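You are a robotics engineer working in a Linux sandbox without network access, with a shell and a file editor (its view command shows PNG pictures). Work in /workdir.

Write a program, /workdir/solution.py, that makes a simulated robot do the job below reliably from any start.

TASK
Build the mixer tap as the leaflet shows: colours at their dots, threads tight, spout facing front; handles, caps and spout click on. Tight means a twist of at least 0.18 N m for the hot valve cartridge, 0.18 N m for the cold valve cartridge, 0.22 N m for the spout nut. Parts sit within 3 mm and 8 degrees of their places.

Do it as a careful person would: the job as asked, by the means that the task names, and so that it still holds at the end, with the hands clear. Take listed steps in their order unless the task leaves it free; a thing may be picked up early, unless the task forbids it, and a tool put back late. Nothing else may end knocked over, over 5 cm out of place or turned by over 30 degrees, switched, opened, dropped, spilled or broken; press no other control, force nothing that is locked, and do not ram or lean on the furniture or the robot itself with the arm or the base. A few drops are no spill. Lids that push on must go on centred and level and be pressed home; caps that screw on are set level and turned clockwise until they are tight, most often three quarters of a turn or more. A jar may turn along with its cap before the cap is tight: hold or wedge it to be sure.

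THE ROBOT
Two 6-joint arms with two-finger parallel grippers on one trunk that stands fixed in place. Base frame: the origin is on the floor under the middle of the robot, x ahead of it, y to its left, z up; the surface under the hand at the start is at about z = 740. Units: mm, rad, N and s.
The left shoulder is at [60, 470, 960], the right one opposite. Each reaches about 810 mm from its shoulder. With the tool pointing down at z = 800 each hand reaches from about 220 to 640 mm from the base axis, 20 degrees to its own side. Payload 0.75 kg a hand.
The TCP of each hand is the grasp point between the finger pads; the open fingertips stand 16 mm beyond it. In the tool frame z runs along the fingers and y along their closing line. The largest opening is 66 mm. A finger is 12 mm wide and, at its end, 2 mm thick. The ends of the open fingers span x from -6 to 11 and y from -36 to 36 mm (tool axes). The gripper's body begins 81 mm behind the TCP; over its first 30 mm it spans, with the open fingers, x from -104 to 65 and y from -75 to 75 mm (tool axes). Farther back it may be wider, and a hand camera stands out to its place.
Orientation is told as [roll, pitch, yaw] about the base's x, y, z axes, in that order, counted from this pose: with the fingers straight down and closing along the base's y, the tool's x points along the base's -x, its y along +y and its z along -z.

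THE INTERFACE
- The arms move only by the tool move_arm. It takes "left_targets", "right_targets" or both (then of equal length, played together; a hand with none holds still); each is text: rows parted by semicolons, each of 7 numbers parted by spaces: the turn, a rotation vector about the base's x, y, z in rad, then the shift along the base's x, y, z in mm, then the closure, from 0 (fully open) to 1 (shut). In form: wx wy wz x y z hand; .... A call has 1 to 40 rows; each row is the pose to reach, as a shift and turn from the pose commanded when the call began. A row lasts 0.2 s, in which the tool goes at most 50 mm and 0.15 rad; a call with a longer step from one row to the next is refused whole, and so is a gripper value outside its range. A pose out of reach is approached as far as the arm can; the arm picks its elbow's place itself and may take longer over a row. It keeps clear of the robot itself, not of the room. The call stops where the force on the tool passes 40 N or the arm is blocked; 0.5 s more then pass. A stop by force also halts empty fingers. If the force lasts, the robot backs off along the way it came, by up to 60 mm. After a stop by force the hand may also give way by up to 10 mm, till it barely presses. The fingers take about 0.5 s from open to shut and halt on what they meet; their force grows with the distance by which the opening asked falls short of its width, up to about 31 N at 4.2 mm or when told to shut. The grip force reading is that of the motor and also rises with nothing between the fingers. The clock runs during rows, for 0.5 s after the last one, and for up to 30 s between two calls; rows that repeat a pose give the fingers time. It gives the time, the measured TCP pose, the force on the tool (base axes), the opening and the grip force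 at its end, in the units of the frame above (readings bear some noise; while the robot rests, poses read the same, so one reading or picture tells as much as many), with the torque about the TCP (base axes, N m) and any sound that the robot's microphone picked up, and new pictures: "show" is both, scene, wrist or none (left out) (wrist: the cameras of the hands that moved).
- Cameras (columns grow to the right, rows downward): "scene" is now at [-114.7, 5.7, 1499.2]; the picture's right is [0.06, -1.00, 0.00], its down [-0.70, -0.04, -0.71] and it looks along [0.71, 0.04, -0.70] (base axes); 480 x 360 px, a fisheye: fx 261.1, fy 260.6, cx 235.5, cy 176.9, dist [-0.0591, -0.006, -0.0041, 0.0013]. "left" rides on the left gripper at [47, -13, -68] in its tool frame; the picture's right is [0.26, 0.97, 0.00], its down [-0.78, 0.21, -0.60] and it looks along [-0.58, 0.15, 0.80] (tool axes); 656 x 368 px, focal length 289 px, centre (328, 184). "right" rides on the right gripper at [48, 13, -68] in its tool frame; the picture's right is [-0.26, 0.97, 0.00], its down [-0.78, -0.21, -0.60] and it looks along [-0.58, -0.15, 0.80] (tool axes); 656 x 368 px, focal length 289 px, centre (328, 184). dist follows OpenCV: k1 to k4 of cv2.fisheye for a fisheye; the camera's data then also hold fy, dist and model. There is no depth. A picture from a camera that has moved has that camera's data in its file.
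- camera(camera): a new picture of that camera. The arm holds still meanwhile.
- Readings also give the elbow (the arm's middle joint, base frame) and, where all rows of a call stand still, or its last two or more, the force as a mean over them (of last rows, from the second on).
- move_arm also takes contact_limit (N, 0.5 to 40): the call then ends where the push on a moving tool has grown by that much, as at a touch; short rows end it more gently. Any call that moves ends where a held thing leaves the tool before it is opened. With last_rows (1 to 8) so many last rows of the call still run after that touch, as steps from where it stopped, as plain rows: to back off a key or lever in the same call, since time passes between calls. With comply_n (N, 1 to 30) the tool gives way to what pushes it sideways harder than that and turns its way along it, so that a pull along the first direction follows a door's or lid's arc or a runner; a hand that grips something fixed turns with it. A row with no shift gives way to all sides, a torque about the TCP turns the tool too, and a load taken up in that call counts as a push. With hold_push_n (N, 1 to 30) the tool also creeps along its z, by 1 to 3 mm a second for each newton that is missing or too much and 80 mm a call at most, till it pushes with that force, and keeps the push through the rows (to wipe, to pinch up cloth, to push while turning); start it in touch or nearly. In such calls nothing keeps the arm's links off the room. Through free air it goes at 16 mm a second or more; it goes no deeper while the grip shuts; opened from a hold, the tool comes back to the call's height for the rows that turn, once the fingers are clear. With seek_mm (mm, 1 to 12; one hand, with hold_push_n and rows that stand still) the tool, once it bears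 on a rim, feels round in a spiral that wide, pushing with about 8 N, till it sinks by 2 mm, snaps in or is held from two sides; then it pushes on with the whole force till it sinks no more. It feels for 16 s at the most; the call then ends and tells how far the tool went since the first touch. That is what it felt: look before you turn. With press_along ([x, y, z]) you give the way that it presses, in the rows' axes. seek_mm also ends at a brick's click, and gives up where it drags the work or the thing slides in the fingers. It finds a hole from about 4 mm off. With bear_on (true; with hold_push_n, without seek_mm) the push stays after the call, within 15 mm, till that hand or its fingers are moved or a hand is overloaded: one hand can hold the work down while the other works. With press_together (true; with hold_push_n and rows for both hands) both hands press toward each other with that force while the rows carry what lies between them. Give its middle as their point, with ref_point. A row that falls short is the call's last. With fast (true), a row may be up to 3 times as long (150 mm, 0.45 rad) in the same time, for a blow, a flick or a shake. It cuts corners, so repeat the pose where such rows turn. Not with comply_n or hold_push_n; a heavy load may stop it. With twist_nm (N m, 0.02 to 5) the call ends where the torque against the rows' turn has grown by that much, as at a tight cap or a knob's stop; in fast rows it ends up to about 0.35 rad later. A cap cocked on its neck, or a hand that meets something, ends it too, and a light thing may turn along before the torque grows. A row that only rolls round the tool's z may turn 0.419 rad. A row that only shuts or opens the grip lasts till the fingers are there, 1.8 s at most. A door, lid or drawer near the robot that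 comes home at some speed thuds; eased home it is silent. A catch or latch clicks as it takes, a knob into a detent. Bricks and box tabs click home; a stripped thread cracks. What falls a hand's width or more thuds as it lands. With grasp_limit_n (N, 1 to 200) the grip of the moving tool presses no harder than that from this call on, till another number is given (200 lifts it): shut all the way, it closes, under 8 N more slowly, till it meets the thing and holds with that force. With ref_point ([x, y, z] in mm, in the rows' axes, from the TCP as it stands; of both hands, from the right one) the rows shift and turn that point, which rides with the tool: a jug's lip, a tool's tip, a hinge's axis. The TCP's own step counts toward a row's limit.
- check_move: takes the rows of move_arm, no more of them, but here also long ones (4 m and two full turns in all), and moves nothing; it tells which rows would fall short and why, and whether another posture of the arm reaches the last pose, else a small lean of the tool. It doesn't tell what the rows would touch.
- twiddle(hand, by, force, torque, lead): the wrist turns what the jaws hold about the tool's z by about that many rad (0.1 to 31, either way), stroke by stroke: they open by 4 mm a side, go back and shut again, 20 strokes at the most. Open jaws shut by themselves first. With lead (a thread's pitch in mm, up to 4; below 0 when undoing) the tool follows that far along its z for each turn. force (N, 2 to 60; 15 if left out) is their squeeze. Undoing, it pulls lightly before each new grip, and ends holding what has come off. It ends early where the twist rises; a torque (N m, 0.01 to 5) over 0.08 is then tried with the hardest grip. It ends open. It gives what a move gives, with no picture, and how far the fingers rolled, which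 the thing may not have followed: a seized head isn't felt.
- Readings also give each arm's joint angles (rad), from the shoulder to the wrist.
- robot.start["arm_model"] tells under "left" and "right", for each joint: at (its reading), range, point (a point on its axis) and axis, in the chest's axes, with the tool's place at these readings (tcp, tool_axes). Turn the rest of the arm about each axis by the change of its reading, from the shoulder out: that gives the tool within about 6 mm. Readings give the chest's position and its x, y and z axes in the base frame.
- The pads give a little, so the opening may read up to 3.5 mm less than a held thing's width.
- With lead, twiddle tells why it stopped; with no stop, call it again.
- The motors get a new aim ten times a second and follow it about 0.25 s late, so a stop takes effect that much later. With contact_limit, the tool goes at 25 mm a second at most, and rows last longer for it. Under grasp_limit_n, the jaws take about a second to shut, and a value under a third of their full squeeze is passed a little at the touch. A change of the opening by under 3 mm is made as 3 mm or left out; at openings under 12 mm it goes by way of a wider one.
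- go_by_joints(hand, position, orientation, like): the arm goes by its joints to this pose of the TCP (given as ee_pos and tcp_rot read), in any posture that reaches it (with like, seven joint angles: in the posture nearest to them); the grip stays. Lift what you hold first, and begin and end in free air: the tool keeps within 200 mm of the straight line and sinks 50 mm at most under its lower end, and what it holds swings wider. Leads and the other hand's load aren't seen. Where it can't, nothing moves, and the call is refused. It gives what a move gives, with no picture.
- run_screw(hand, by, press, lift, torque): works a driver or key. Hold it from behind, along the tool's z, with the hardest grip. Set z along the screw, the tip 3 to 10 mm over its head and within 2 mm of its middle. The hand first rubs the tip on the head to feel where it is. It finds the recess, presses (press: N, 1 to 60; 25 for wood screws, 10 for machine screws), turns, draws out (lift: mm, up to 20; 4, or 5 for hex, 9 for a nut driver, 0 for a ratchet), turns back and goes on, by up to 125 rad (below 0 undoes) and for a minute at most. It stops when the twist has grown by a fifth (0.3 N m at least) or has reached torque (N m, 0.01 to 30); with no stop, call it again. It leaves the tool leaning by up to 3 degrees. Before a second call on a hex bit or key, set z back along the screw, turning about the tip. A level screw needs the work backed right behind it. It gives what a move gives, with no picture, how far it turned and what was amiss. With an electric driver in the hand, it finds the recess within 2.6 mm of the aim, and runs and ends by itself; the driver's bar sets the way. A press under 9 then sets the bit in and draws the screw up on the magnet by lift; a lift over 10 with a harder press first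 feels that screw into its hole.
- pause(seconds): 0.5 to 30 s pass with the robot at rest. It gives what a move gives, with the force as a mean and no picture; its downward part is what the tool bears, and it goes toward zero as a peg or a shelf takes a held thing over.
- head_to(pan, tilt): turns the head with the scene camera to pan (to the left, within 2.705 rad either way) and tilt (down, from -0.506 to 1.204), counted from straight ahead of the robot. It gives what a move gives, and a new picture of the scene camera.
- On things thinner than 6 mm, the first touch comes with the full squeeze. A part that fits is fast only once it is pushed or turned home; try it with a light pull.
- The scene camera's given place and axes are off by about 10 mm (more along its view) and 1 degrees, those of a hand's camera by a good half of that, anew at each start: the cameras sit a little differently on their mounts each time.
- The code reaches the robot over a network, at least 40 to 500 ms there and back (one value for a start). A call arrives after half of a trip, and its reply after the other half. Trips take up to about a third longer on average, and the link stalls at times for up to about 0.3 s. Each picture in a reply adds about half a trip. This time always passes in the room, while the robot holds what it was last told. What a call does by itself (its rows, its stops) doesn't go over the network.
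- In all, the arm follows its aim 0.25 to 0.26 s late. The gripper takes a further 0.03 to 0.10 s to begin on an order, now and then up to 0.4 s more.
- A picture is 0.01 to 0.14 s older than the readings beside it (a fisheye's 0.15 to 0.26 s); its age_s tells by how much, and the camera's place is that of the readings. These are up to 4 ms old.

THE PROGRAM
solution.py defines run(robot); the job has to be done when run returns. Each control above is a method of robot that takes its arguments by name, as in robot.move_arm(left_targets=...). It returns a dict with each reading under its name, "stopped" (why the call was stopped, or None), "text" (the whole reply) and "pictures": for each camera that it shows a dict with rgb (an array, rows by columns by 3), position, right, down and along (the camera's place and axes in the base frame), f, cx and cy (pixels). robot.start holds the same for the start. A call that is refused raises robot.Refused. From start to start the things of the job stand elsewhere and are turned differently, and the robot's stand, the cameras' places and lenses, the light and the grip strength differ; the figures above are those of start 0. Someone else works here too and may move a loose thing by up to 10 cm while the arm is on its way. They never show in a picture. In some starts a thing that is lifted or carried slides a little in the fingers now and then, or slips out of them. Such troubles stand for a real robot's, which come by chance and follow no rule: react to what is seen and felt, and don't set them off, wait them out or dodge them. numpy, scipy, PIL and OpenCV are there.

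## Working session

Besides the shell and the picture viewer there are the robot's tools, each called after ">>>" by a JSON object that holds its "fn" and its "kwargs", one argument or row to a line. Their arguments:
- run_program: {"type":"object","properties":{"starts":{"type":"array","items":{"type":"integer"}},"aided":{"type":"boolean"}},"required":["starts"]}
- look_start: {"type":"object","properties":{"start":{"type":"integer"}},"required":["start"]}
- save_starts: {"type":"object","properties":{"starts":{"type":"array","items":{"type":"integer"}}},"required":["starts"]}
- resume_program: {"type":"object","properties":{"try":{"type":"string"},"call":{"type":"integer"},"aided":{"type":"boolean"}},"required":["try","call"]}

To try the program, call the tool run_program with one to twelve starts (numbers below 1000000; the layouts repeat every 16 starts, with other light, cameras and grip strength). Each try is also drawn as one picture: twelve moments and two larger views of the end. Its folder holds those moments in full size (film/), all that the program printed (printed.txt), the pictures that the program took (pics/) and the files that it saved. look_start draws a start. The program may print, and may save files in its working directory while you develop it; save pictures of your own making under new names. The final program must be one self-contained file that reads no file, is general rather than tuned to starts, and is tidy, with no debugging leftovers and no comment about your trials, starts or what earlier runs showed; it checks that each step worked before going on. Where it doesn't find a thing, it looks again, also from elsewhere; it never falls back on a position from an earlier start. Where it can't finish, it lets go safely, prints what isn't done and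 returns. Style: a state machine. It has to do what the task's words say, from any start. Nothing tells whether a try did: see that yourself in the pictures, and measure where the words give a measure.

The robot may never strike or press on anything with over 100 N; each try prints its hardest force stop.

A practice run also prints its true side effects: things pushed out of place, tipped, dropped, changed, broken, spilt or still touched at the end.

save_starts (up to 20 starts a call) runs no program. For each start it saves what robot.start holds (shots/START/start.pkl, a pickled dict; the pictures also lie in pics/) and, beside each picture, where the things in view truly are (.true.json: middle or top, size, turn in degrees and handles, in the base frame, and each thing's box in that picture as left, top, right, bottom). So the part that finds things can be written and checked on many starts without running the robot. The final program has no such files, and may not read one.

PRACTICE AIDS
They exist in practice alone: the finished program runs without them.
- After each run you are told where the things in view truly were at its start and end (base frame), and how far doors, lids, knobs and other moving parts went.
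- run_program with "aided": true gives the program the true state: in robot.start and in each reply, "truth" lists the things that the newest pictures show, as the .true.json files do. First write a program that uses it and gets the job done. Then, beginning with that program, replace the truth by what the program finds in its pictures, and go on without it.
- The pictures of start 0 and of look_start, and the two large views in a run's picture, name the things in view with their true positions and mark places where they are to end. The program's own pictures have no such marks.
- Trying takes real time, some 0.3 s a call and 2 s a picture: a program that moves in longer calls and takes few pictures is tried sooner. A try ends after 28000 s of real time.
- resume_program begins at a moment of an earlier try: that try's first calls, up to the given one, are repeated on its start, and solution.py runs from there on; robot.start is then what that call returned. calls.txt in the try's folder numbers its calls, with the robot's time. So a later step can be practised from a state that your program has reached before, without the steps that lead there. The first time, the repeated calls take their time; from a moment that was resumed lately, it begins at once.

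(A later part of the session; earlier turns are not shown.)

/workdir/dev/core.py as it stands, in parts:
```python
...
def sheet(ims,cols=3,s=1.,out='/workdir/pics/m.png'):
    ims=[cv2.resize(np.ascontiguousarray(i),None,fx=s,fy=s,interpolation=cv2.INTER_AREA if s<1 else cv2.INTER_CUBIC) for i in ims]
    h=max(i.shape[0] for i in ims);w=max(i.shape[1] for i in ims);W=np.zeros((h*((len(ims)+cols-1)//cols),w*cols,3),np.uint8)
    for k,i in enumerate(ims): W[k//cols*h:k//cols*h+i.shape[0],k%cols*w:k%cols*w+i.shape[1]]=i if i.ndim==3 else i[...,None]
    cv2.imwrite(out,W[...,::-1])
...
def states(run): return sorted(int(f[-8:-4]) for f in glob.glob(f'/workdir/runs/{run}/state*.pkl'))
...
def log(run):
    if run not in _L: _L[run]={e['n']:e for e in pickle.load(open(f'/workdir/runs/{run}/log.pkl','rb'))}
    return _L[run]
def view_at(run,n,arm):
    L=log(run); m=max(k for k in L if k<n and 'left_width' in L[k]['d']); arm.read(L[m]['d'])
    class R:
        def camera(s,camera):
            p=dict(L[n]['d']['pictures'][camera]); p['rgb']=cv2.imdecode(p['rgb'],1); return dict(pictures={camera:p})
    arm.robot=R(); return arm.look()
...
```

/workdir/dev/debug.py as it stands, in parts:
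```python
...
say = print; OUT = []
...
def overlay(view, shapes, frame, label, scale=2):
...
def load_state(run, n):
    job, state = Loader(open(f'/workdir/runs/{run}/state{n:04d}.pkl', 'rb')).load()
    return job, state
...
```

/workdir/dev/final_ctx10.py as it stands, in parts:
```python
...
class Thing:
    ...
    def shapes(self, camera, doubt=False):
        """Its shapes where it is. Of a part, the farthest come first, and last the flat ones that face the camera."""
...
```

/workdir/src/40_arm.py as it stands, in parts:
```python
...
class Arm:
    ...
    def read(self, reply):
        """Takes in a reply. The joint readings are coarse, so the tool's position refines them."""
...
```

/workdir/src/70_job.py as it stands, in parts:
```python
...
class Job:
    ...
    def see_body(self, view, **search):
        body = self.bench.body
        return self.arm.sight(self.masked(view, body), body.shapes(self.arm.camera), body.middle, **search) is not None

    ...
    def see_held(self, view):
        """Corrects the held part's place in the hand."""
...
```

View /workdir/runs/073_start97/film.png

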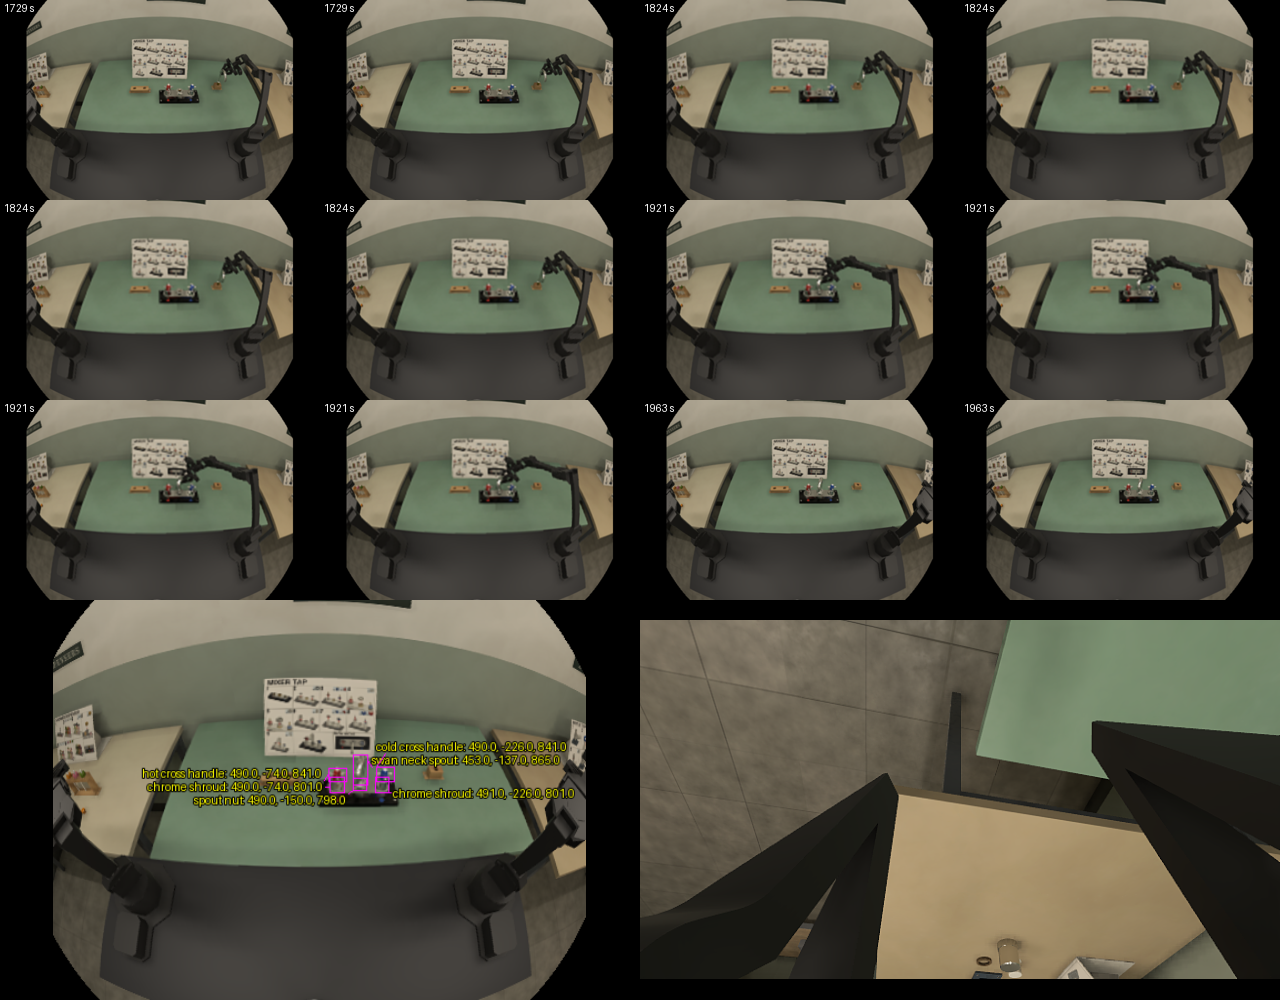

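```bash
cd /workdir && cat src/20_vision.py
```

```text
# ---------------------------------------------------------------- fitting outlines to pictures

TABLE_RGB = np.array([110.0, 128.0, 105.0])

# For each kind of surface, a mix of red, green and blue in which it outshines its surroundings.
LOOKS = {
    'dark': (-.33, -.34, -.33), 'light': (.4, 0, .4), 'white': (.1, .3, .4), 'grey': (-.1, -.3, -.4),
    'steel': (1.1, -1.4, .9), 'deck': (1.0, -1.1, .8), 'brass': (.6, .1, -.75), 'wood': (1.0, -.6, -.4),
    'red': (.8, -.6, -.1), 'blue': (-.5, -.3, .9), 'not red': (-.8, .6, .1), 'not blue': (.5, .3, -.9),
    'hole': (-.5, 0, -.5), 'chrome': (1.1, -1.4, .9), 'dot': (.4, 0, .4),
}
EITHER_WAY = ('chrome', 'dot')
UNLIKE_BRASS = ('dark', 'light', 'white')
TINT = np.array([.8, -1.4, .6])

# A convex piece of a model. Later pieces hide earlier ones, and one of no weight only hides.
# The edges of a piece that is in doubt may run from light to dark either way.
Shape = namedtuple('Shape', 'points look weight doubt', defaults=(1.0, False))
Outline = namedtuple('Outline', 'points pixels normals looks weights doubts')
Match = namedtuple('Match', 'twist information share count')


class View:
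    """A pinhole camera's picture, with its colours balanced."""

    def __init__(self, rgb, focal, centre):
        self.rgb, self.focal, self.centre = np.float32(rgb), focal, np.array(centre)
        self.height, self.width = self.rgb.shape[:2]
        self.hidden = np.zeros((self.height, self.width), bool)
        self.smooth = cv2.GaussianBlur(self.rgb, (0, 0), .7)

    def project(self, points):
        return points[..., :2] / np.maximum(points[..., 2:], 1.0) * self.focal + self.centre

    def shows(self, point):
        column, row = self.project(point).astype(int)
        return 0 < column < self.width and 0 < row < self.height and not self.hidden[row, column]

    def ray(self, pixel):
        direction = np.r_[(pixel - self.centre) / self.focal, 1.0]
        return direction / norm(direction)

    def on_level(self, pixels, camera, z):
        """Where the rays through these pixels meet a level plane."""
        eye = inv(camera)
        rays = np.insert((pixels - self.centre) / self.focal, 2, 1, axis=-1) @ eye[:3, :3].T
        return eye[:3, 3] + rays * (z - eye[2, 3]) / np.minimum(rays[..., 2:], -1e-3)

    def hull(self, points):
        """The indices and pixels of the corners of a convex piece's silhouette."""
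        ahead = np.flatnonzero(points[:, 2] > 8)
        if len(ahead) < 3:
            return [], []
        pixels = self.project(points[ahead])
        corners = cv2.convexHull(pixels.astype(np.float32), returnPoints=False).ravel()
        return ahead[corners], pixels[corners]

    def cover(self, shapes, frame, margin=0):
        mask = np.zeros((self.height, self.width), np.uint8)
        for shape in shapes:
            corners, pixels = self.hull(apply(frame, shape.points))
            if len(corners) > 2:
                paint(mask, pixels, 1)
        return morph(mask, cv2.MORPH_DILATE, 2 * margin + 1)


def camera_of(picture):
    """Takes the base frame to the axes of the camera that took the picture."""
    axes = Rotation.from_matrix(np.c_[picture['right'], picture['down'], picture['along']]).as_matrix()
    return inv(pose(picture['position'], axes))


def plan_view(picture, scale=3.0):
    """The head camera's fisheye picture redrawn as by a camera that looks straight down, and that camera."""
    grid = np.dstack([*np.mgrid[930:150:-scale, 700:-700:-scale]])
    seen = apply(camera_of(picture), np.dstack([grid, np.full(grid.shape[:2], TABLE)]))
    off_axis = norm(seen[..., :2], axis=-1, keepdims=True) + 1e-9
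    angle = np.arctan2(off_axis, seen[..., 2:])
    angle *= np.polyval([*picture['dist'][::-1], 1], angle ** 2)
    pixels = seen[..., :2] / off_axis * angle * [picture['f'], picture['fy']] + [picture['cx'], picture['cy']] - .5
    rgb, (x, y, z) = sample(picture['rgb'], pixels), picture['position']
    middle = (np.abs(grid - [500, 0]) < [200, 400]).all(2)
    view = View(rgb * table_gain(rgb[middle]), (z - TABLE) / scale, (grid[0, 0] - [x, y])[::-1] / scale)
    return view, inv(pose([x, y, z], np.array([[0, -1, 0], [-1, 0, 0], [0, 0, -1]])))


def hues(rgb):
    """Masks of the colours that things have, in a picture whose table has its usual colour."""
    red, green, blue = cv2.GaussianBlur(rgb, (0, 0), 1.0).transpose(2, 0, 1) + 4
    light = (red + green + blue) / TABLE_RGB.sum()
    masks = {'red': (red > 1.65 * green) & (blue > .6 * green), 'blue': (blue > 1.25 * green) & (blue > 1.5 * red)}
    masks['wood'] = (red > 1.12 * green) & (blue < .8 * green) & ~masks['red']
    masks['pale'] = (red + blue > 1.84 * green) & (light > .55) & ~(masks['red'] | masks['blue'] | masks['wood'])
    masks['dark'] = (light < .42) & ~(masks['red'] | masks['blue'])
    masks['green'] = (green > 1.08 * red) & (green > 1.1 * blue) & (light > .5)
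    return masks


def blobs(mask, least):
    """The connected patches of a mask with at least so many pixels, the largest first."""
    _, labels, stats, _ = cv2.connectedComponentsWithStats(mask.astype(np.uint8))
    areas = stats[:, cv2.CC_STAT_AREA]
    return [labels == label for label in np.argsort(-areas) if label and areas[label] >= least]


def pixels_of(mask):
    return np.argwhere(mask)[:, ::-1]


def morph(mask, operation, size):
    disc = cv2.getStructuringElement(cv2.MORPH_ELLIPSE, (size, size))
    return cv2.morphologyEx(mask.astype(np.uint8), operation, disc) > 0


def paint(image, pixels, value):
    cv2.fillConvexPoly(image, np.round(pixels * 8).astype(np.int32), value, cv2.LINE_8, 3)


def sample(image, pixels):
    rows = pixels.reshape(len(pixels), -1, 2).astype(np.float32)
    values = cv2.remap(image, rows, None, cv2.INTER_LINEAR, borderMode=cv2.BORDER_REPLICATE)
    return values.reshape(pixels.shape[:-1] + image.shape[2:])


def table_gain(pixels):
    """The gains that give the table its usual colour, from pixels that mostly show it."""
    return TABLE_RGB / np.median(pixels.reshape(-1, 3), 0).clip(10)


def outline(view, shapes, frame, hidden):
    """Points along the visible edges of the shapes; frame takes them to the camera's axes."""
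    labels = np.full((view.height, view.width), 255, np.uint8)
    found = []
    for label, shape in enumerate(shapes):
        seen = apply(frame, shape.points)
        corners, pixels = view.hull(seen)
        if len(corners) < 3:
            continue
        paint(labels, pixels, label)
        if not shape.weight:
            continue
        sides = np.roll(pixels, -1, 0) - pixels
        lengths = norm(sides, axis=1) + 1e-9
        ends = np.r_[0, np.cumsum(lengths)]
        gap = min(4.0, ends[-1] / 12)
        stations = np.arange(gap / 2, ends[-1], gap)
        side = np.searchsorted(ends, stations, 'right') - 1
        part = (stations - ends[side]) / lengths[side]
        spots = pixels[side] + sides[side] * part[:, None]
        inside = ((spots > 4) & (spots < [view.width - 5, view.height - 5])).all(1)
        side, part = side[inside], part[inside, None]
        first, second = corners[side], np.roll(corners, -1)[side]
        part = part * seen[first, 2:] / (part * seen[first, 2:] + (1 - part) * seen[second, 2:])
        found.append((np.full(len(side), label), shape.points[first] * (1 - part) + shape.points[second] * part,
                      spots[inside], sides[side, ::-1] * [1, -1] / lengths[side, None]))
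    if not found:
        return None
    label, points, pixels, normals = (np.concatenate(column) for column in zip(*found))

    def beside(image, distance):
        column, row = np.round(pixels + distance * normals).astype(int).T
        return image[row, column]

    looks = np.array([shape.look for shape in shapes] + [''] * (256 - len(shapes)))
    inner, outer = beside(labels, -1.5), beside(labels, 2)
    keep = (inner <= label) | (inner == 255) | (looks[inner] == looks[label])
    keep &= ((outer < label) | (outer == 255)) & (looks[outer] != looks[label]) & ~beside(hidden, 0)
    if not keep.any():
        return None
    weights, doubts = np.array([(shape.weight, shape.doubt) for shape in shapes])[label[keep]].T
    return Outline(points[keep], pixels[keep], normals[keep], looks[label[keep]], weights, doubts > 0)


def find_edges(view, edge, reach):
    """How far along its normal each outline point finds an edge, and how sharp that is."""
    offsets = np.arange(-reach - 1.5, reach + 1.6, .5)
    across = np.array([-1.0, 0, 1])[:, None] * (edge.normals[:, ::-1] * [-1, 1])[:, None, None]
    pixels = edge.pixels[:, None, None] + offsets[:, None, None] * edge.normals[:, None, None] + across
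    profiles = sample(view.smooth, pixels).mean(2)
    change, offsets = (profiles[:, :-4] - profiles[:, 4:]) / 2, offsets[2:-2]
    fall = np.einsum('nok,nk->no', change, np.array([LOOKS[look] for look in edge.looks]))
    either = edge.doubts | np.isin(edge.looks, EITHER_WAY)
    fall[either] = np.hypot(change[either].mean(2), change[either] @ TINT)
    red, _, blue = sample(view.smooth, pixels[:, 2:-2, 1] - 2.5 * edge.normals[:, None]).transpose(2, 0, 1)
    fall[np.isin(edge.looks, UNLIKE_BRASS)[:, None] & (blue < .6 * red - 10)] = 0
    peaks = np.zeros_like(fall)
    peaks[:, 1:-1] = fall[:, 1:-1] * ((fall[:, 1:-1] >= fall[:, :-2]) & (fall[:, 1:-1] > fall[:, 2:]))
    appeal = np.minimum(peaks, 12 + peaks / 4) * np.exp(-.5 * (offsets / (reach + .5)) ** 2)
    rows, best = np.arange(len(fall)), appeal.argmax(1).clip(1, len(offsets) - 2)
    before, top, after = fall[rows, best - 1], fall[rows, best], fall[rows, best + 1]
    fine = ((before - after) / np.minimum(before - 2 * top + after, -1e-6)).clip(-2, 2)
    return offsets[best] + fine / 4, peaks[rows, best]


def fit(view, shapes, frame, pivot, covariance, reaches=(6, 4, 3, 2, 2), twist=np.zeros(6)):
    """The twist about the pivot that lays the shapes' edges on those in the picture."""
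    prior = inv(covariance)
    for reach in reaches:
        edge = outline(view, shapes, frame @ displacement(twist, pivot), view.hidden)
        if edge is None:
            return Match(twist, prior, 0.0, 0)
        offsets, sharpness = find_edges(view, edge, reach)
        targets = edge.pixels + offsets[:, None] * edge.normals
        trust = edge.weights * np.clip((sharpness - 2) / 5, 0, 1)
        for slack in .4, .32, .25:
            points = apply(displacement(twist, pivot), edge.points)
            seen = apply(frame, points)
            misses = ((targets - view.project(seen)) * edge.normals).sum(1)
            outward = -(edge.normals * seen[:, :2]).sum(1) / seen[:, 2]
            pull = (np.c_[edge.normals, outward] * view.focal / seen[:, 2:]) @ frame[:3, :3]
            jacobian = np.c_[np.cross(points - pivot - twist[3:], pull), pull]
            weighted = jacobian.T * trust / (1 + (misses / (slack * reach)) ** 2) ** 2 / .8 ** 2
            information = weighted @ jacobian + prior
            step = np.linalg.solve(information, weighted @ misses - prior @ twist)
            twist = np.r_[turn_of(turn_by(step[:3]) @ turn_by(twist[:3])), twist[3:] + step[3:]]
    good = (np.abs(misses) < 1.2) & (sharpness > 3)
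    return Match(twist, information, np.average(good, weights=edge.weights), edge.weights[good].sum())


def uncertainty(match, frame, pivot, size):
    """The covariance of a thing's match. One picture tells little of its distance, or of a small thing's tilt."""
    ray = pivot - inv(frame)[:3, 3]
    ray = np.r_[0, 0, 0, ray / norm(ray)]
    return inv(match.information) + np.outer(ray, ray) + spread(min(1.5, 50 / size), .1)


def guesses(view, shapes, frame, pivot, reach, turns):
    """Twists that slide, turn and scale the outline onto the picture's edges, the best first."""
    edge = outline(view, shapes, frame, np.zeros_like(view.hidden))
    if edge is None:
        return []
    edge = Outline(*(column[::1 + len(column) // 220] for column in edge))
    middle = apply(frame, pivot)
    steps = np.arange(-(reach // 2) * 2, reach + 1, 2)
    fields = {}
    for look in set(edge.looks):
        channel = cv2.GaussianBlur(view.rgb @ np.float32(LOOKS[look]), (0, 0), 1.6)
        field = np.dstack([cv2.Sobel(channel, -1, 1, 0), cv2.Sobel(channel, -1, 0, 1)]) / -8
        field[view.hidden] = field[[0, -1]] = field[:, [0, -1]] = 0
        fields[look] = field / (norm(field, axis=2, keepdims=True) + 3)
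    trials = []
    for turn in turns:
        spin = rz(turn)[:2, :2]
        normals = edge.normals @ spin.T
        for scale in .95, 1.0, 1.05:
            pixels = view.project(middle) + scale * (edge.pixels - view.project(middle)) @ spin.T
            columns = (np.round(pixels[:, :1]).astype(int) + steps).clip(0, view.width - 1)
            rows = (np.round(pixels[:, 1:]).astype(int) + steps).clip(0, view.height - 1)
            score = 0
            for look, field in fields.items():
                chosen = edge.looks == look
                near = field[rows[chosen, :, None], columns[chosen, None, :]]
                agreement = np.maximum(np.einsum('nrck,nk->nrc', near, normals[chosen]), 0)
                score = score + np.tensordot(edge.weights[chosen], agreement ** 3, 1)
            row, column = np.unravel_index(score.argmax(), score.shape)
            trials.append((score.max(), turn, scale, steps[column], steps[row]))
    twists, taken = [], []
    for _, turn, scale, *slide in sorted(trials, reverse=True):
        if all(norm(np.subtract(slide, other)) > 5 for other in taken):
            taken.append(slide)
            shift = view.ray(view.project(middle) + slide) * norm(middle) / scale - middle
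            twists.append(np.r_[middle / norm(middle) * turn @ frame[:3, :3], shift @ frame[:3, :3]])
    return twists


def locate(view, shapes, frame, pivot, covariance, reach=0, turns=(0,), spins=(), enough=.85):
    """Like fit, but unless enough of the outline matches, it also searches that many pixels around and tries some spins."""
    def merit(match):
        return match.count * match.share * np.exp(-match.twist @ np.linalg.solve(covariance, match.twist) / 60)

    matches = [fit(view, shapes, frame, pivot, covariance)]
    if reach and (matches[0].share < enough or matches[0].count < 25):
        matches += [fit(view, shapes, frame, pivot, covariance, twist=guess)
                    for guess in guesses(view, shapes, frame, pivot, reach, turns)[:2]]
        matches += [fit(view, shapes, frame, pivot, covariance, (14, 10, 8, 6, 4, 3, 2, 2), spin)
                    for spin in [np.zeros(6), *spins]]
    best = max(matches, key=merit)
    if best.share > enough:
        return best
    return max([best, *(fit(view, shapes, frame, pivot, covariance, twist=best.twist + spin) for spin in spins)], key=merit)
```

```bash
cd /workdir && cat src/30_models.py; cat dev/t102.py; cat dev/core.py
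```

```text
# ---------------------------------------------------------------- the things and the gripper

# A box with upright rounded edges, for keeping clear of: a cylinder if its half sizes are nil.
Solid = namedtuple('Solid', 'radius low high half_x half_y x y', defaults=(0, 0, 0, 0))

# A part is held at this height on its axis, that far above the fingers' lowest corner, and keeps a share of its width.
Grip = namedtuple('Grip', 'height depth width force squash', defaults=(200, 1.0))

ROUND = 36

PORT, PLATE_TOP, DECK_TOP, FLANGE_TOP, BOSS_TOP = 76.0, 18.4, 41.2, 46.7, 57.5
DOT_X = -41.9
SPOUT_IN_STAND = pose([1.0, 0, 13.0], ry(-2 * DEG))


def circle(radius, z, x=0.0, y=0.0, count=40):
    angles = np.arange(count) * 2 * np.pi / count
    return np.c_[x + radius * np.cos(angles), y + radius * np.sin(angles), np.full(count, z)]


def lathe(look, *profile, x=0.0, y=0.0, weight=1.0, count=40):
    return Shape(np.vstack([circle(radius, z, x, y, count) for radius, z in profile]), look, weight)


def prism(look, corners, *heights, weight=1.0):
    corners = np.array(corners, float)
    parts = np.arange(10)[:, None, None] / 10
    rim = (corners * (1 - parts) + np.roll(corners, -1, 0) * parts).reshape(-1, 2)
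    return Shape(np.vstack([np.c_[rim, np.full(len(rim), z)] for z in heights]), look, weight)


def rectangle(x0, x1, y0, y1):
    return [(x0, y0), (x1, y0), (x1, y1), (x0, y1)]


def moved(shapes, frame):
    return [shape._replace(points=apply(frame, shape.points)) for shape in shapes]


def shell(solid):
    """A solid as a shape that only hides."""
    rim = circle(solid.radius + 1e-3, 0, count=16)[:, :2] @ rz(np.pi / 16)[:2, :2]
    rim += np.sign(rim) * [solid.half_x, solid.half_y] + [solid.x, solid.y]
    return Shape(np.vstack([np.c_[rim, np.full(16, z)] for z in (solid.low, solid.high)]), 'dark', 0)


class Kind:
    """A kind of thing. Its symmetry counts the turns about its axis that leave it as it was.

    Its tilts are the angles in degrees from the upright at which its axis can rest on the table, the usual one first.
    """

    def __init__(self, hue, shapes, solids, symmetry=1, grip=None, tilts=(0, 90, 180)):
        self.hue, self.shapes, self.solids = hue, shapes, solids
        self.symmetry, self.grip, self.tilts = symmetry, grip, tilts
        self.shells = [shell(solid) for solid in solids]
        self.corners = np.vstack([shape.points for shape in self.shells])
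        self.middle = UP * (grip.height if grip else 20)
        self.opening = grip.width + 10 if grip else None
        self.extent = norm(self.corners - self.middle, axis=1).max()


def body():
    angles = np.arange(-4, 5) * np.pi / 8
    end = np.c_[28.16 * np.sin(angles), 76.36 + 28.16 * np.cos(angles)]
    deck = np.vstack([end, -end])
    shapes = [prism('dark', rectangle(-54.5, 49.2, -134.2, 134.2), 0, PLATE_TOP),
              *(lathe('light', (4.4, 20.7), x=x, y=y) for x in (DOT_X, 37.0) for y in (-121.8, 121.8)),
              *(lathe('dot', (8.2, 19.4), x=DOT_X, y=y) for y in (PORT, -PORT)),
              prism('dark', deck, PLATE_TOP, DECK_TOP, weight=0), prism('deck', deck, DECK_TOP)]
    solids = [Solid(0, 0, PLATE_TOP + 2, 52, 134.2, -2.6), Solid(28.2, 0, DECK_TOP, 0, PORT)]
    for y, radius, top, collar in (PORT, 14.45, FLANGE_TOP, 11), (-PORT, 14.45, FLANGE_TOP, 11), (0, 16.76, BOSS_TOP, 11.7):
        shapes += [lathe('brass', (radius, DECK_TOP), (radius, top - .7), (radius - .7, top), y=y),
                   lathe('brass', (collar, top), (collar, top + 2.1), (collar - .6, top + 2.7), y=y)]
        solids.append(Solid(radius, 0, top, y=y))
    return Kind(None, shapes, solids)


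def holder(length, foot, height, *holes):
    shapes = [prism('wood', rectangle(-20.3, 20.3, -foot, foot), 0, 1.8),
              prism('wood', rectangle(-20.3, 20.3, -length, length), 1.8, height),
              *(lathe('hole', (9.64, height), y=y) for y in holes)]
    return Kind(None, shapes, [Solid(0, 0, 4, 20.3, foot), Solid(0, 0, height, 20.3, length)])


def cartridge(colour):
    shapes = [lathe('brass', (6.8, 0), (8.68, 1.8), (8.68, 15.75)), lathe(colour, (13.17, 15.75), (13.17, 29.3)),
              lathe(colour, (8.83, 29.3), (8.83, 35.7), (6.5, 37.8)), lathe('brass', (3.86, 37.8), (3.86, 60.5), (3.1, 61.3))]
    solids = [Solid(13.25, 15.7, 29.3), Solid(8.8, 0, 37.8), Solid(3.9, 37.8, 61.3)]
    return Kind(colour, shapes, solids, ROUND, Grip(23, 4, 26.5), (90, 0))


def handle(colour):
    spoke = [lathe('chrome', (4, 13), (4, 21.8), weight=.3, count=16),
             lathe('chrome', (5.6, 21.8), (5.6, 25.7), (3.2, 28), weight=.3, count=16)]
    shapes = [lathe(colour, (12.3, 0), (12.45, 21.8), (10.5, 23.9)), lathe('hole', (4.1, 0)),
              lathe('not ' + colour, (4.9, 27.3), (3.7, 28.7))]
    for quarter in range(4):
        shapes += moved(spoke, pose(16.4 * UP, rz(quarter * np.pi / 2) @ ry(np.pi / 2)))
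    solids = [Solid(12.5, 0, 24.6), Solid(5, 24.6, 29), Solid(5, 12, 22, 23, 0), Solid(5, 12, 22, 0, 23)]
    return Kind(colour, shapes, solids, 4, Grip(19.5, 4.5, 25), (0, 57, 157))


def cap(colour):
    shapes = [lathe(colour, (9.36, 0), (9.36, 8.8), (7.9, 10.8)), lathe('white', (6.3, 11.2)), lathe('hole', (5, 0))]
    return Kind(colour, shapes, [Solid(9.4, 0, 11.2)], ROUND, Grip(5, 3, 18.8))


def spout():
    bend, neck, angles = 40.5, 112.5, np.linspace(0, np.pi, 17)
    rings = [circle(10.15, 30, count=24), *(circle(10.15, 0, bend, count=24) @ ry(a) + [-bend, 0, neck] for a in angles),
             circle(10.15, 106, -2 * bend, count=24)]
    shapes = [lathe('chrome', (13.2, 27), (13.2, 28.4), (11, 30), weight=2),
              *(Shape(np.vstack(pair), 'chrome', .5) for pair in zip(rings, rings[1:]))]
    solids = [Solid(10, 0, neck), Solid(13.5, 25, 30)]
    solids += [Solid(10, z - 8, z + 9, x=x) for x, _, z in (ring.mean(0) for ring in rings[3::2])]
    return Kind('pale', shapes, solids, 1, Grip(95, 7, 20.2), (91.3,))


KINDS = {
    'body': body(), 'block': holder(63.5, 76, 26.5, -35, 35), 'stand': holder(26.8, 43.3, 38.6), 'spout': spout(),
    'uncharted': Kind(None, [], [Solid(0, 0, 185, 300, 600)]),
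    'trunk': Kind(None, [], [Solid(0, 0, 849, 191, 560), Solid(110, 0, 1000, x=60, y=470), Solid(110, 0, 1000, x=60, y=-470)]),
    'leaflet': Kind(None, [], [Solid(0, 0, 290, 10, 220, 10)]),
    'seal': Kind('dark', [lathe('dark', (14.25, 0), (14.75, .5), (14.75, 6.2), (14.25, 6.7))],
                 [Solid(14.8, 0, 6.5)], ROUND, Grip(3.8, 2.5, 29.6, 10, .535), (0, 90)),
    'gland ring': Kind('pale', [lathe('light', (16.85, 0), (16.85, 5.65), weight=.5), lathe('white', (16.8, 5.65)),
                                lathe('grey', (12.4, 5.65))],
                       [Solid(16.8, 0, 5.7)], ROUND, Grip(3.6, 2.3, 33.5, 10), (0, 90)),
    'nut': Kind('pale', [lathe('chrome', (21.95, 0), (21.95, 19), (20.5, 20.4), weight=.5), lathe('steel', (20.5, 20.4)),
                         lathe('chrome', (11.25, 20.4), weight=.5), lathe('hole', (9.7, 18.8)), lathe('grey', (18, 0))],
                [Solid(22, 0, 20.4)], ROUND, Grip(13, 5, 44, 24)),
    'shroud': Kind('pale', [lathe('chrome', (21.9, 0), (21.9, 2.7), (18.4, 13.1), weight=.4),
                            lathe('chrome', (18.4, 13.1), (18.4, 35), (17.35, 37.4), weight=.6),
                            lathe('steel', (17.35, 37.4), (4.8, 38.9)), lathe('hole', (4.8, 38.9), weight=2),
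                            lathe('hole', (17.3, 0))],
                   [Solid(22, 0, 12), Solid(18.5, 12, 38.5)], ROUND, Grip(26, 6, 36.8, 25), (0, 96, 180)),
    **{f'{colour} {make.__name__}': make(colour) for colour in ('red', 'blue') for make in (cartridge, handle, cap)},
}


def finger_points(lengths):
    """The corners of a finger's three-cornered sections, that far back from its tip."""
    tip = np.array([[-1.5, 0, 16], [8.4, 0, 16], [8.4, 1.6, 16]])
    taper = np.array([[-.349, .0925, -1], [.2025, .0925, -1], [.2025, .435, -1]])
    return tip + np.multiply.outer(lengths, taper)


def finger_shapes(width, length=40):
    points = np.vstack([*finger_points(np.linspace(0, length, 16)), [-1.5, 1.6, 16]]) + [0, width / 2, 0]
    return [Shape(points * [1, side, 1], 'dark') for side in (1, -1)]


def finger_roots(width):
    return [prism('dark', rectangle(-18, 22, side * (width / 2 - 1), side * (width / 2 + 25)), -24, -20)
            for side in (1, -1)]


def crate(*spans):
    """Points on the faces of a box."""
    grid = np.stack(np.meshgrid(*(np.linspace(a, b, 2 + abs(b - a) // 17) for a, b in spans)), -1).reshape(-1, 3)
    return grid[((grid == grid.min(0)) | (grid == grid.max(0))).any(1)]


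def finger_bulk():
    """Points on the four-sided wedge that a finger needs room for."""
    lengths = np.r_[0:24:4, 24:98:9]
    sections = finger_points(lengths)
    corners = sections[:, 0] + sections[:, 2] - sections[:, 1] + np.outer(lengths.clip(0, 16), [-.07, .07, 0])
    sections = np.concatenate([sections, corners[:, None]], 1)
    return np.vstack([*sections, *(sections + np.roll(sections, 1, 1)) / 2])


FINGER = finger_bulk()
HOUSING = np.vstack([crate((-32, 32), (-75, 75), (-111, -81)), crate((36, 66), (-32, 32), (-105, -55)),
                     crate((-104, -36), (-22, 22), (-150, -95)),
                     *(circle(42, z, count=12) for z in range(-130, -231, -20))])


def fingers(opening):
    finger = FINGER + [0, opening / 2, 0]
    return np.vstack([finger, finger * [1, -1, 1]])


def pad_point(axes, depth):
    """The middle of the finger pad where it is that far above its lowest corner, in the tool's frame."""
    rim = finger_points([0, 20])[[0, 0, 1, 1, 0], [0, 1, 1, 0, 0]] * [1, 0, 1]
    height = rim @ axes[2]
    height -= height[:2].min() + depth
    cuts = np.flatnonzero(np.diff(height > 0))
    return np.mean([rim[k] + (rim[k + 1] - rim[k]) * height[k] / (height[k] - height[k + 1]) for k in cuts], 0)


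class Thing:
    """Something on the table, and where it is believed to be."""

    def __init__(self, name, place):
        self.name, self.kind, self.place = name, KINDS[name], place
        self.fitted = self.handy = False

    @property
    def middle(self):
        return apply(self.place, self.kind.middle)

    @property
    def on_table(self):
        return self.middle[2] < TABLE + 35

    def shapes(self, camera, doubt=False):
        """Its shapes where it is. Of a part, the farthest come first, and last the flat ones that face the camera."""
        shapes, lens = self.kind.shapes, inv(camera @ self.place)[:3, 3]
        if self.kind.grip:
            flat = [(shape, shape.points[0, 2]) for shape in shapes if not np.ptp(shape.points[:, 2])]
            shapes = sorted((shape for shape in shapes if np.ptp(shape.points[:, 2])),
                            key=lambda shape: -norm(shape.points.mean(0) - lens))
            shapes += [shape for shape, z in flat if (lens[2] > z) == (z > 0)]
            doubt = doubt or self.kind.hue == 'pale' and not level(self.place)
        return [shape._replace(doubt=doubt) for shape in moved(shapes, self.place)]

    def shells(self):
        return moved(self.kind.shells, self.place)

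    def distance(self, points):
        """How far each point lies outside the thing."""
        radius, low, high, half_x, half_y, x, y = np.array(self.kind.solids, float).T[:, :, None]
        local = ((points - self.place[:3, 3]) @ self.place[:3, :3]).T
        along, across = np.abs(local[0] - x) - half_x, np.abs(local[1] - y) - half_y
        aside = np.hypot(along.clip(0), across.clip(0)) + np.maximum(along, across).clip(max=0) - radius
        above = np.maximum(low - local[2], local[2] - high)
        return (np.hypot(aside.clip(0), above.clip(0)) + np.maximum(aside, above).clip(max=0)).min(0)
exec(open('/workdir/dev/core.py').read())
import re
ims=[]
for d in sorted(sum([glob.glob(f'/workdir/runs/{p}*') for p in sys.argv[2:]],[]))[int(sys.argv[1])::2]:
    run=os.path.basename(d); txt=open(d+'/out.txt').read(); L=None
    for m in re.finditer(r'\[(\d+)\] t=\d+ CARRY spout\n(?:.*\n)*?  \[(\d+)\] fit see_held (\S+) (\d+) (.*)',txt):
        n,k=int(m.group(1)),int(m.group(2)); L=log(run); job,st=load_state(run,n)
        if not job.held: continue
        view=view_at(run,k,job.arm); M=[]
        def locate(*a,**kw): M.append(_locate(*a,**kw)); return M[-1]
        t=time.time()
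        try: job.see_held(view)
        except Setback as e: continue
        tw=twist_of(job.held.place@inv(job.gripped.place),job.gripped.middle); foot=(job.held.place-job.gripped.place)[:3,3]
        if abs(M[0].share-float(m.group(3)))>.02 or M[0].share<.7:
            say(run,k,'old',m.group(3),m.group(5),'new',round(M[0].share,2),(M[0].twist[:3]/DEG).round(1),M[0].twist[3:].round(1),'used',(tw[:3]/DEG).round(1),tw[3:].round(1),round(time.time()-t,1))
            ims.append(overlay(view,job.held.shapes(job.arm.eye,True),job.arm.eye,f'{run} {k}',1))
    unlog()
if ims: sheet(ims[:6],3,.7,f'/workdir/pics/m{sys.argv[1]}.png')
import glob,pickle,sys,os,json
exec(''.join(open(f).read() for f in sorted(glob.glob('/workdir/src/[0-9]*.py'))))
exec(open('/workdir/dev/debug.py').read()); locate=_locate;Bench.discover=_discover; print=say
from scipy.spatial import cKDTree
def sheet(ims,cols=3,s=1.,out='/workdir/pics/m.png'):
    ims=[cv2.resize(np.ascontiguousarray(i),None,fx=s,fy=s,interpolation=cv2.INTER_AREA if s<1 else cv2.INTER_CUBIC) for i in ims]
    h=max(i.shape[0] for i in ims);w=max(i.shape[1] for i in ims);W=np.zeros((h*((len(ims)+cols-1)//cols),w*cols,3),np.uint8)
    for k,i in enumerate(ims): W[k//cols*h:k//cols*h+i.shape[0],k%cols*w:k%cols*w+i.shape[1]]=i if i.ndim==3 else i[...,None]
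    cv2.imwrite(out,W[...,::-1])
def crop(view,shapes,cam,centre,half,scale=3,label=''):
    im=overlay(view,shapes,cam,'',scale); p=view.project(apply(cam,centre)); x,y=((np.array([view.width,view.height])-p)*scale).astype(int); H=half*scale
    im=np.pad(im,((H,H),(H,H),(0,0))); x=np.clip(x,0,im.shape[1]-2*H); y=np.clip(y,0,im.shape[0]-2*H); im=np.ascontiguousarray(im[y:y+2*H,x:x+2*H]); cv2.putText(im,label,(3,14),0,.5,(255,255,0),1); return im
def bundle(par,free,views,cams,scene,reaches,cam_sd=(.15,.7),sd={},pivot=None):
    """views: list of View; cams: list of frames; scene(par,i)->shapes"""
    par=dict(par);p0=dict(par);n=len(free);tw=np.zeros((len(views),6));piv=np.array(pivot,float)
    for reach in reaches:
        N=n+6*len(views);Hs=np.zeros((N,N));g=np.zeros(N);stats=[]
        for i,v in enumerate(views):
            cam=cams[i]@displacement(tw[i],piv);S=scene(par,i);e=outline(v,S,cam,v.hidden)
            if e is None: continue
            off,sh=find_edges(v,e,reach);P=np.vstack([s.points for s in S]);idx=cKDTree(P).query(e.points)[1]
            seen=apply(cam,e.points);pull=(np.c_[e.normals,-(e.normals*seen[:,:2]).sum(1)/seen[:,2]]*v.focal/seen[:,2:])@cam[:3,:3]
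            J=np.zeros((len(off),N))
            for k,f in enumerate(free): J[:,k]=((np.vstack([s.points for s in scene({**par,f:par[f]+.01},i)])-P)[idx]*pull).sum(1)/.01
            J[:,n+6*i:n+6*i+6]=np.c_[np.cross(e.points-piv,pull),pull]
            w=e.weights*np.clip((sh-2)/5,0,1)/(1+(off/(.4*reach))**2)**2/.64;Hs+=J.T*w@J;g+=J.T@(w*off);stats.append(np.average((abs(off)<1.2)&(sh>3),weights=e.weights))
        pr=np.r_[[1/sd.get(f,3)**2 for f in free],np.tile(np.r_[[1/(cam_sd[0]*DEG)**2]*3,[1/cam_sd[1]**2]*3],len(views))]
        x=np.r_[[(par[f]-p0[f])*(f in sd) for f in free],tw.ravel()];st=np.linalg.solve(Hs+np.diag(pr),g-pr*x)
        for k,f in enumerate(free): par[f]+=st[k]
        tw+=st[n:].reshape(-1,6)
    C=np.sqrt(np.diag(inv(Hs+np.diag(pr))));print(' '.join(f'{f}={par[f]:.2f}({C[k]:.2f})' for k,f in enumerate(free)));print('share',np.array(stats));
    return par,[c@displacement(t,piv) for c,t in zip(cams,tw)]
def mkview(rgb,eye=None,width=66):
    v=View(rgb,FOCAL[0],[327.5,183.5])
    if eye is not None: v.hidden=v.cover(finger_shapes(width,60),eye,4)
    return v
FOCAL=[289.]
def states(run): return sorted(int(f[-8:-4]) for f in glob.glob(f'/workdir/runs/{run}/state*.pkl'))
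_L={}
def log(run):
    if run not in _L: _L[run]={e['n']:e for e in pickle.load(open(f'/workdir/runs/{run}/log.pkl','rb'))}
    return _L[run]
def view_at(run,n,arm):
    L=log(run); m=max(k for k in L if k<n and 'left_width' in L[k]['d']); arm.read(L[m]['d'])
    class R:
        def camera(s,camera):
            p=dict(L[n]['d']['pictures'][camera]); p['rgb']=cv2.imdecode(p['rgb'],1); return dict(pictures={camera:p})
    arm.robot=R(); return arm.look()
def hl(T):
    z = T[:3, 2]; h = bearing(np.cross(T[:3, 1], UP)); return f'h{h / DEG:.0f} l{np.arcsin(z @ [np.cos(h), np.sin(h), 0]) / DEG:.0f}'
def samples(name,*files):
    S=[s for f in files for s in pickle.load(open(f'/workdir/dev/{f}.pkl','rb')) if name in s['name']]
    for s in S:
        v=s['view']=View(s['rgb'],s['focal'],s['centre']); v.hidden=np.unpackbits(s['hidden']).reshape(v.height,v.width)>0
    return S
def bundle2(par,S,cams,scene,reaches,sd={},pivot=(0,0,10),fixed=()):
    par=dict(par);p0=dict(par);free=[f for f in par if f not in fixed];n=len(free);tw=np.zeros((len(S),6));piv=np.array(pivot,float)
    SD=dict(see_part=[.2,.2,8,2,2,.4],see_held=[1.5,1.5,8,1,1,1],inspect=[.3,.3,8,.5,.5,.4],measure=[.3,.3,8,.5,.5,.4])
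    for reach in reaches:
        N=n+6*len(S);Hs=np.zeros((N,N));g=np.zeros(N);stats=[]
        for i,s in enumerate(S):
            v=s['view'];cam=cams[i]@displacement(tw[i],piv);sh_=scene(par,s,cam);e=outline(v,sh_,cam,v.hidden)
            if e is None: stats.append(0);continue
            off,sh=find_edges(v,e,reach);P=np.vstack([x.points for x in sh_]);idx=cKDTree(P).query(e.points)[1]
            seen=apply(cam,e.points);pull=(np.c_[e.normals,-(e.normals*seen[:,:2]).sum(1)/seen[:,2]]*v.focal/seen[:,2:])@cam[:3,:3]
            J=np.zeros((len(off),N))
            for k,f in enumerate(free): J[:,k]=((np.vstack([x.points for x in scene({**par,f:par[f]+.01},s,cam)])-P)[idx]*pull).sum(1)/.01
            J[:,n+6*i:n+6*i+6]=np.c_[np.cross(e.points-piv,pull),pull]
            w=e.weights*np.clip((sh-2)/5,0,1)/(1+(off/(.4*reach))**2)**2/.64;Hs+=J.T*w@J;g+=J.T@(w*off);stats.append(np.average((abs(off)<1.2)&(sh>3),weights=e.weights))
        pr=np.r_[[1/sd.get(f,3)**2 for f in free],np.concatenate([1/(np.array(SD[s['ctx']])*[DEG,DEG,DEG,1,1,1])**2 for s in S])]
        x=np.r_[[(par[f]-p0[f])*(f in sd) for f in free],tw.ravel()];st=np.linalg.solve(Hs+np.diag(pr),g-pr*x)
        for k,f in enumerate(free): par[f]+=st[k]
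        tw+=st[n:].reshape(-1,6)
    C=np.sqrt(np.diag(inv(Hs+np.diag(pr))));say(' '.join(f'{f}={par[f]:.2f}({C[k]:.2f})' for k,f in enumerate(free)));say('share',np.array(stats));
    return par,[c@displacement(t,piv) for c,t in zip(cams,tw)],tw
def zoom(s,shapes,cam,centre,mm,px=260,label=''):
    v=s['view']; half=int(mm*v.focal/apply(cam,centre)[2]); k=max(2,int(np.ceil(px/2/half)))
    return cv2.resize(crop(v,shapes,cam,centre,half,k,''),(px,px),interpolation=cv2.INTER_AREA)

def fits(name,*runs):
    S=[]
    for run in [os.path.basename(r) for p in runs for r in sorted(glob.glob(f'/workdir/runs/{p}*'))]:
        if not os.path.exists(f'/workdir/runs/{run}/fits.pkl'): continue
        for s in pickle.load(open(f'/workdir/runs/{run}/fits.pkl','rb')):
            if name not in s['name']: continue
            rgb=cv2.imdecode(log(run)[s['n']]['d']['pictures'][s['side']]['rgb'],1); v=s['view']=View(rgb*s['gain'],s['focal'],s['centre'])
            v.hidden=np.unpackbits(np.frombuffer(zlib.decompress(s['hidden']),np.uint8)).reshape(v.height,v.width)>0; s['run']=run; S.append(s)
        _L.clear()
    return S
def replay(run,n):
    s=max(k for k in states(run) if k<n); job,st=load_state(run,s); job.__dict__.setdefault('daring',0); job.bench.__dict__.setdefault('dropped',set())
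    side=log(run)[n]['kw']['camera']; job.arm=[a for a in job.arms if a.side==side][0]; view=view_at(run,n,job.arm); job.see_body(view); return job,view
def true_parts(run,n,word): return [t for t in log(run)[n]['d']['truth'] if word in t['name']]
def true_offset(run,n,job):
    b=[t for k in log(run) if k<=n for t in log(run)[k]['d'].get('truth',[]) if 'body' in t['name']][-1]; return job.bench.body.place[:3,3]*[1,1,0]-np.array(b['centre'])*[1,1,0]
def unlog(): _L.clear()
```

```bash
cd /workdir && cat dev/debug.py | head -120; grep -n "def spins" -A12 src/50_bench.py; grep -n "def leeway" -A12 src/50_bench.py; grep -n "def slides" -A10 src/50_bench.py
```

```text
# ---- dev layer
import pickle, os, time, sys, base64, zlib
np.set_printoptions(precision=2, suppress=True, linewidth=200)
LOG = []; KEEP = True
say = print; OUT = []
def print(*a, end='\n'):
    with open('out.txt', 'a') as f: say(*a, end=end, file=f)
SHOTS = []; FITS = []
class Spy:
    def __init__(s, robot, n=0):
        s.__dict__.update(r=robot, start=robot.start, n=n, truth={}, Refused=robot.Refused)
    def __getattr__(s, name):
        if name.startswith('__'): raise AttributeError(name)
        def call(**kw):
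            d = getattr(s.r, name)(**kw); s.n += 1
            LOG.append(dict(n=s.n, name=name, kw=kw, d={**d, 'text': d['text'][:300] if name != 'camera' else '', 'pictures': {c: {**p, 'rgb': cv2.imencode('.png', p['rgb'])[1] if KEEP else None} for c, p in (d.get('pictures') or {}).items()}}))
            for l in d['text'].split('\n'):
                if l and not l.startswith(('left_', 'right_', 'chest', 'head pan', 'truth', 'clock', 'picture', 'taken', 'left joints', 'right joints', 'stops so far')): print(f'  [{s.n}] ~~', l[:300])
            if d.get('truth'): s.truth = d['truth']
            return d
        return call
    def __reduce__(s): return (int, (s.n,))
def overlay(view, shapes, frame, label, scale=2):
    im = cv2.resize((255 * (view.rgb.clip(0, 255) / 255) ** .8).astype(np.uint8), None, fx=scale, fy=scale, interpolation=cv2.INTER_CUBIC)
    e = outline(view, shapes, frame, view.hidden) if shapes else None
    if e is not None:
        off, g = find_edges(view, e, 2)
        for p, o, gg in zip(e.pixels, off, g):
            cv2.circle(im, tuple(np.round(((p + .5) * scale - .5) * 8).astype(int).tolist()), 8, (0, 255, 0) if abs(o) < 1.2 and gg > 3 else (255, 0, 255), -1, cv2.LINE_AA, 3)
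    im = np.ascontiguousarray(im[::-1, ::-1]); cv2.putText(im, label, (4, 20), 0, .7, (255, 255, 0), 2)
    return im
SPY = [None]
def snap(view, shapes, frame, label):
    n = SPY[0].n if SPY[0] else 0; k = sum(s == n for s in SHOTS); SHOTS.append(n)
    cv2.imwrite(f'o{n:04d}_{k}.jpg', overlay(view, shapes, frame, f'{n} {label}')[..., ::-1], [1, 88])
_locate = locate
QUIET = [0]
def locate(view, shapes, frame, pivot, covariance, *a, **k):
    m = _locate(view, shapes, frame, pivot, covariance, *a, **k)
    if QUIET[0]: return m
    fr = sys._getframe(1); fr = fr.f_back if fr.f_code.co_name == 'sight' else fr
    if fr.f_code.co_name in ('see_part', 'see_held', 'measure'):
        part = fr.f_locals['part']; arm = fr.f_locals['self'].arm
        FITS.append(dict(n=SPY[0].n, side=arm.side, gain=arm.gain, name=part.name, ctx=fr.f_code.co_name, share=m.share, hidden=zlib.compress(np.packbits(view.hidden).tobytes()), focal=view.focal, centre=view.centre,
                         prior=frame @ part.place, fit=frame @ displacement(m.twist, pivot) @ part.place, frame=frame, width=arm.width))
    txt = f'{m.share:.2f} {m.count:.0f} r{np.round(m.twist[:3] / DEG, 1)} t{np.round(m.twist[3:], 1)}'
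    if VERBOSE: print(f'  [{SPY[0].n}] fit', sys._getframe(2 if sys._getframe(1).f_code.co_name == 'sight' else 1).f_code.co_name, txt)
    snap(view, shapes, frame @ displacement(m.twist, pivot), txt)
    return m
_discover = Bench.discover
def discover(self, view, camera, *a, **k):
    QUIET[0] = 1; before = list(self.things); t = time.process_time()
    try: _discover(self, view, camera, *a, **k)
    finally: QUIET[0] = 0
    new = [t for t in self.things if t not in before]
    print(f'  [{SPY[0].n}] found', [(t.name, t.middle.round().tolist()) for t in new], round(time.process_time() - t, 1))
DISC = []
if 'core' not in __name__: Bench.discover = discover
VERBOSE = True
def dump():
    pickle.dump(LOG, open('log.pkl', 'wb')); pickle.dump(FITS, open('fits.pkl', 'wb'))
def save_state(state):
    pickle.dump(state, open(f'state{SPY[0].n:04d}.pkl', 'wb'))
def truth(name):
    return [(t['centre'], t['yaw'], t['tilt']) for t in SPY[0].truth if name in t['name']]
def register():
    import types
    m = types.ModuleType(__name__); m.__dict__.update(globals()); sys.modules[__name__] = m
class Loader(pickle.Unpickler):
    def find_class(s, m, n):
        return globals()[n] if n in globals() and not m.startswith(('numpy', 'builtins', 'scipy')) else super().find_class(m, n)
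def load_state(run, n):
    job, state = Loader(open(f'/workdir/runs/{run}/state{n:04d}.pkl', 'rb')).load()
    return job, state
Kind.__reduce__ = lambda k: (kind_named, ([n for n in KINDS if KINDS[n] is k][0],))
def kind_named(n): return KINDS[n]
def run(robot):
    register(); r = SPY[0] = Spy(robot); t = time.time()
    try: main(r)
    finally: dump(); say('real', round(time.time() - t), 'cpu', round(time.process_time()), 'calls', r.n)
def rx(a):
    c, s = np.cos(a), np.sin(a)
    return np.array([[1, 0, 0], [0, c, -s], [0, s, c]])
36:def spins(thing):
37-    """Turns about its own axis from which to search for a thing that looks different when turned."""
38-    angles = {4: (-33, -22, -11, 11, 22, 33)}.get(thing.kind.symmetry, ())
39-    return [np.r_[thing.place[:3, 2] * angle * DEG, 0, 0, 0] for angle in angles]
40-
41-
42-class Bench:
43-    """The table and what is known to be on it."""
44-
45-    def __init__(self, view, camera):
46-        """Finds the table and what is fixed on it in the head camera's plan view."""
47-        masks = hues(view.rgb)
48-        green = blobs(morph(masks['green'], cv2.MORPH_OPEN, 7), 5000)
20:def leeway(thing, shift):
21-    """How far a thing on the table may be from where it is believed to be."""
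22-    if not level(thing.place):
23-        tip = np.r_[np.cross(UP, thing.place[:3, 2]) * 4 * DEG, 0, 0, 0]
24-        return spread([.01, .01, 10], [shift, shift, .5]) + np.outer(tip, tip)
25-    if thing.name == 'spout':
26-        return spread([1, 1, 5], [shift, shift, .7])
27-    return spread([.01, .01, {ROUND: .01, 4: 12, 1: 3}[thing.kind.symmetry]], [shift, shift, .2])
28-
29-
30-def slides(thing):
31-    """The twists by which a ring slides a millimetre off its collar, tipping as it goes."""
32-    ways = circle(1, 0, count=8 * (thing.name in RINGS))
30:def slides(thing):
31-    """The twists by which a ring slides a millimetre off its collar, tipping as it goes."""
32-    ways = circle(1, 0, count=8 * (thing.name in RINGS))
33-    return np.c_[np.cross(UP, ways) * 3 * DEG, ways]
34-
35-
36-def spins(thing):
37-    """Turns about its own axis from which to search for a thing that looks different when turned."""
38-    angles = {4: (-33, -22, -11, 11, 22, 33)}.get(thing.kind.symmetry, ())
39-    return [np.r_[thing.place[:3, 2] * angle * DEG, 0, 0, 0] for angle in angles]
40-
```

```bash
cd /workdir && cat > dev/t110.py <<'E'
exec(open('/workdir/dev/core.py').read())
run='073_start97'; L=log(run); ims=[]
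for n in (790,869,874,891,893,897):
    s=max(k for k in states(run) if k<n); job,st=load_state(run,s)
    side=L[n]['kw']['camera']; job.arm=[a for a in job.arms if a.side==side][0]; view=view_at(run,n,job.arm)
    say(n,[(t['centre'],t['tilt'],t['yaw']) for t in L[n]['d'].get('truth',[]) if 'spout' in t['name'] and 'neck' in t['name']])
    if job.held:
        job.see_held(view); ims.append(overlay(view,job.held.shapes(job.arm.eye,True),job.arm.eye,f'{n}',1))
    else:
        job.see_body(view); ims.append(overlay(view,job.placed.shapes(job.arm.camera,True),job.arm.camera,f'{n}',1))
sheet(ims,2,1.)
E
python3 dev/t110.py
```

```text
790 [([448.0, -148.0, 897.0], 8, -98.0)]
869 [([467.0, -194.0, 907.0], 25, -116.0)]
874 [([453.0, -143.0, 898.0], 1, -104.0)]
891 [([453.0, -137.0, 865.0], 0, -110.0)]
893 [([453.0, -137.0, 865.0], 0, -110.0)]
897 [([453.0, -137.0, 865.0], 0, -110.0)]
```

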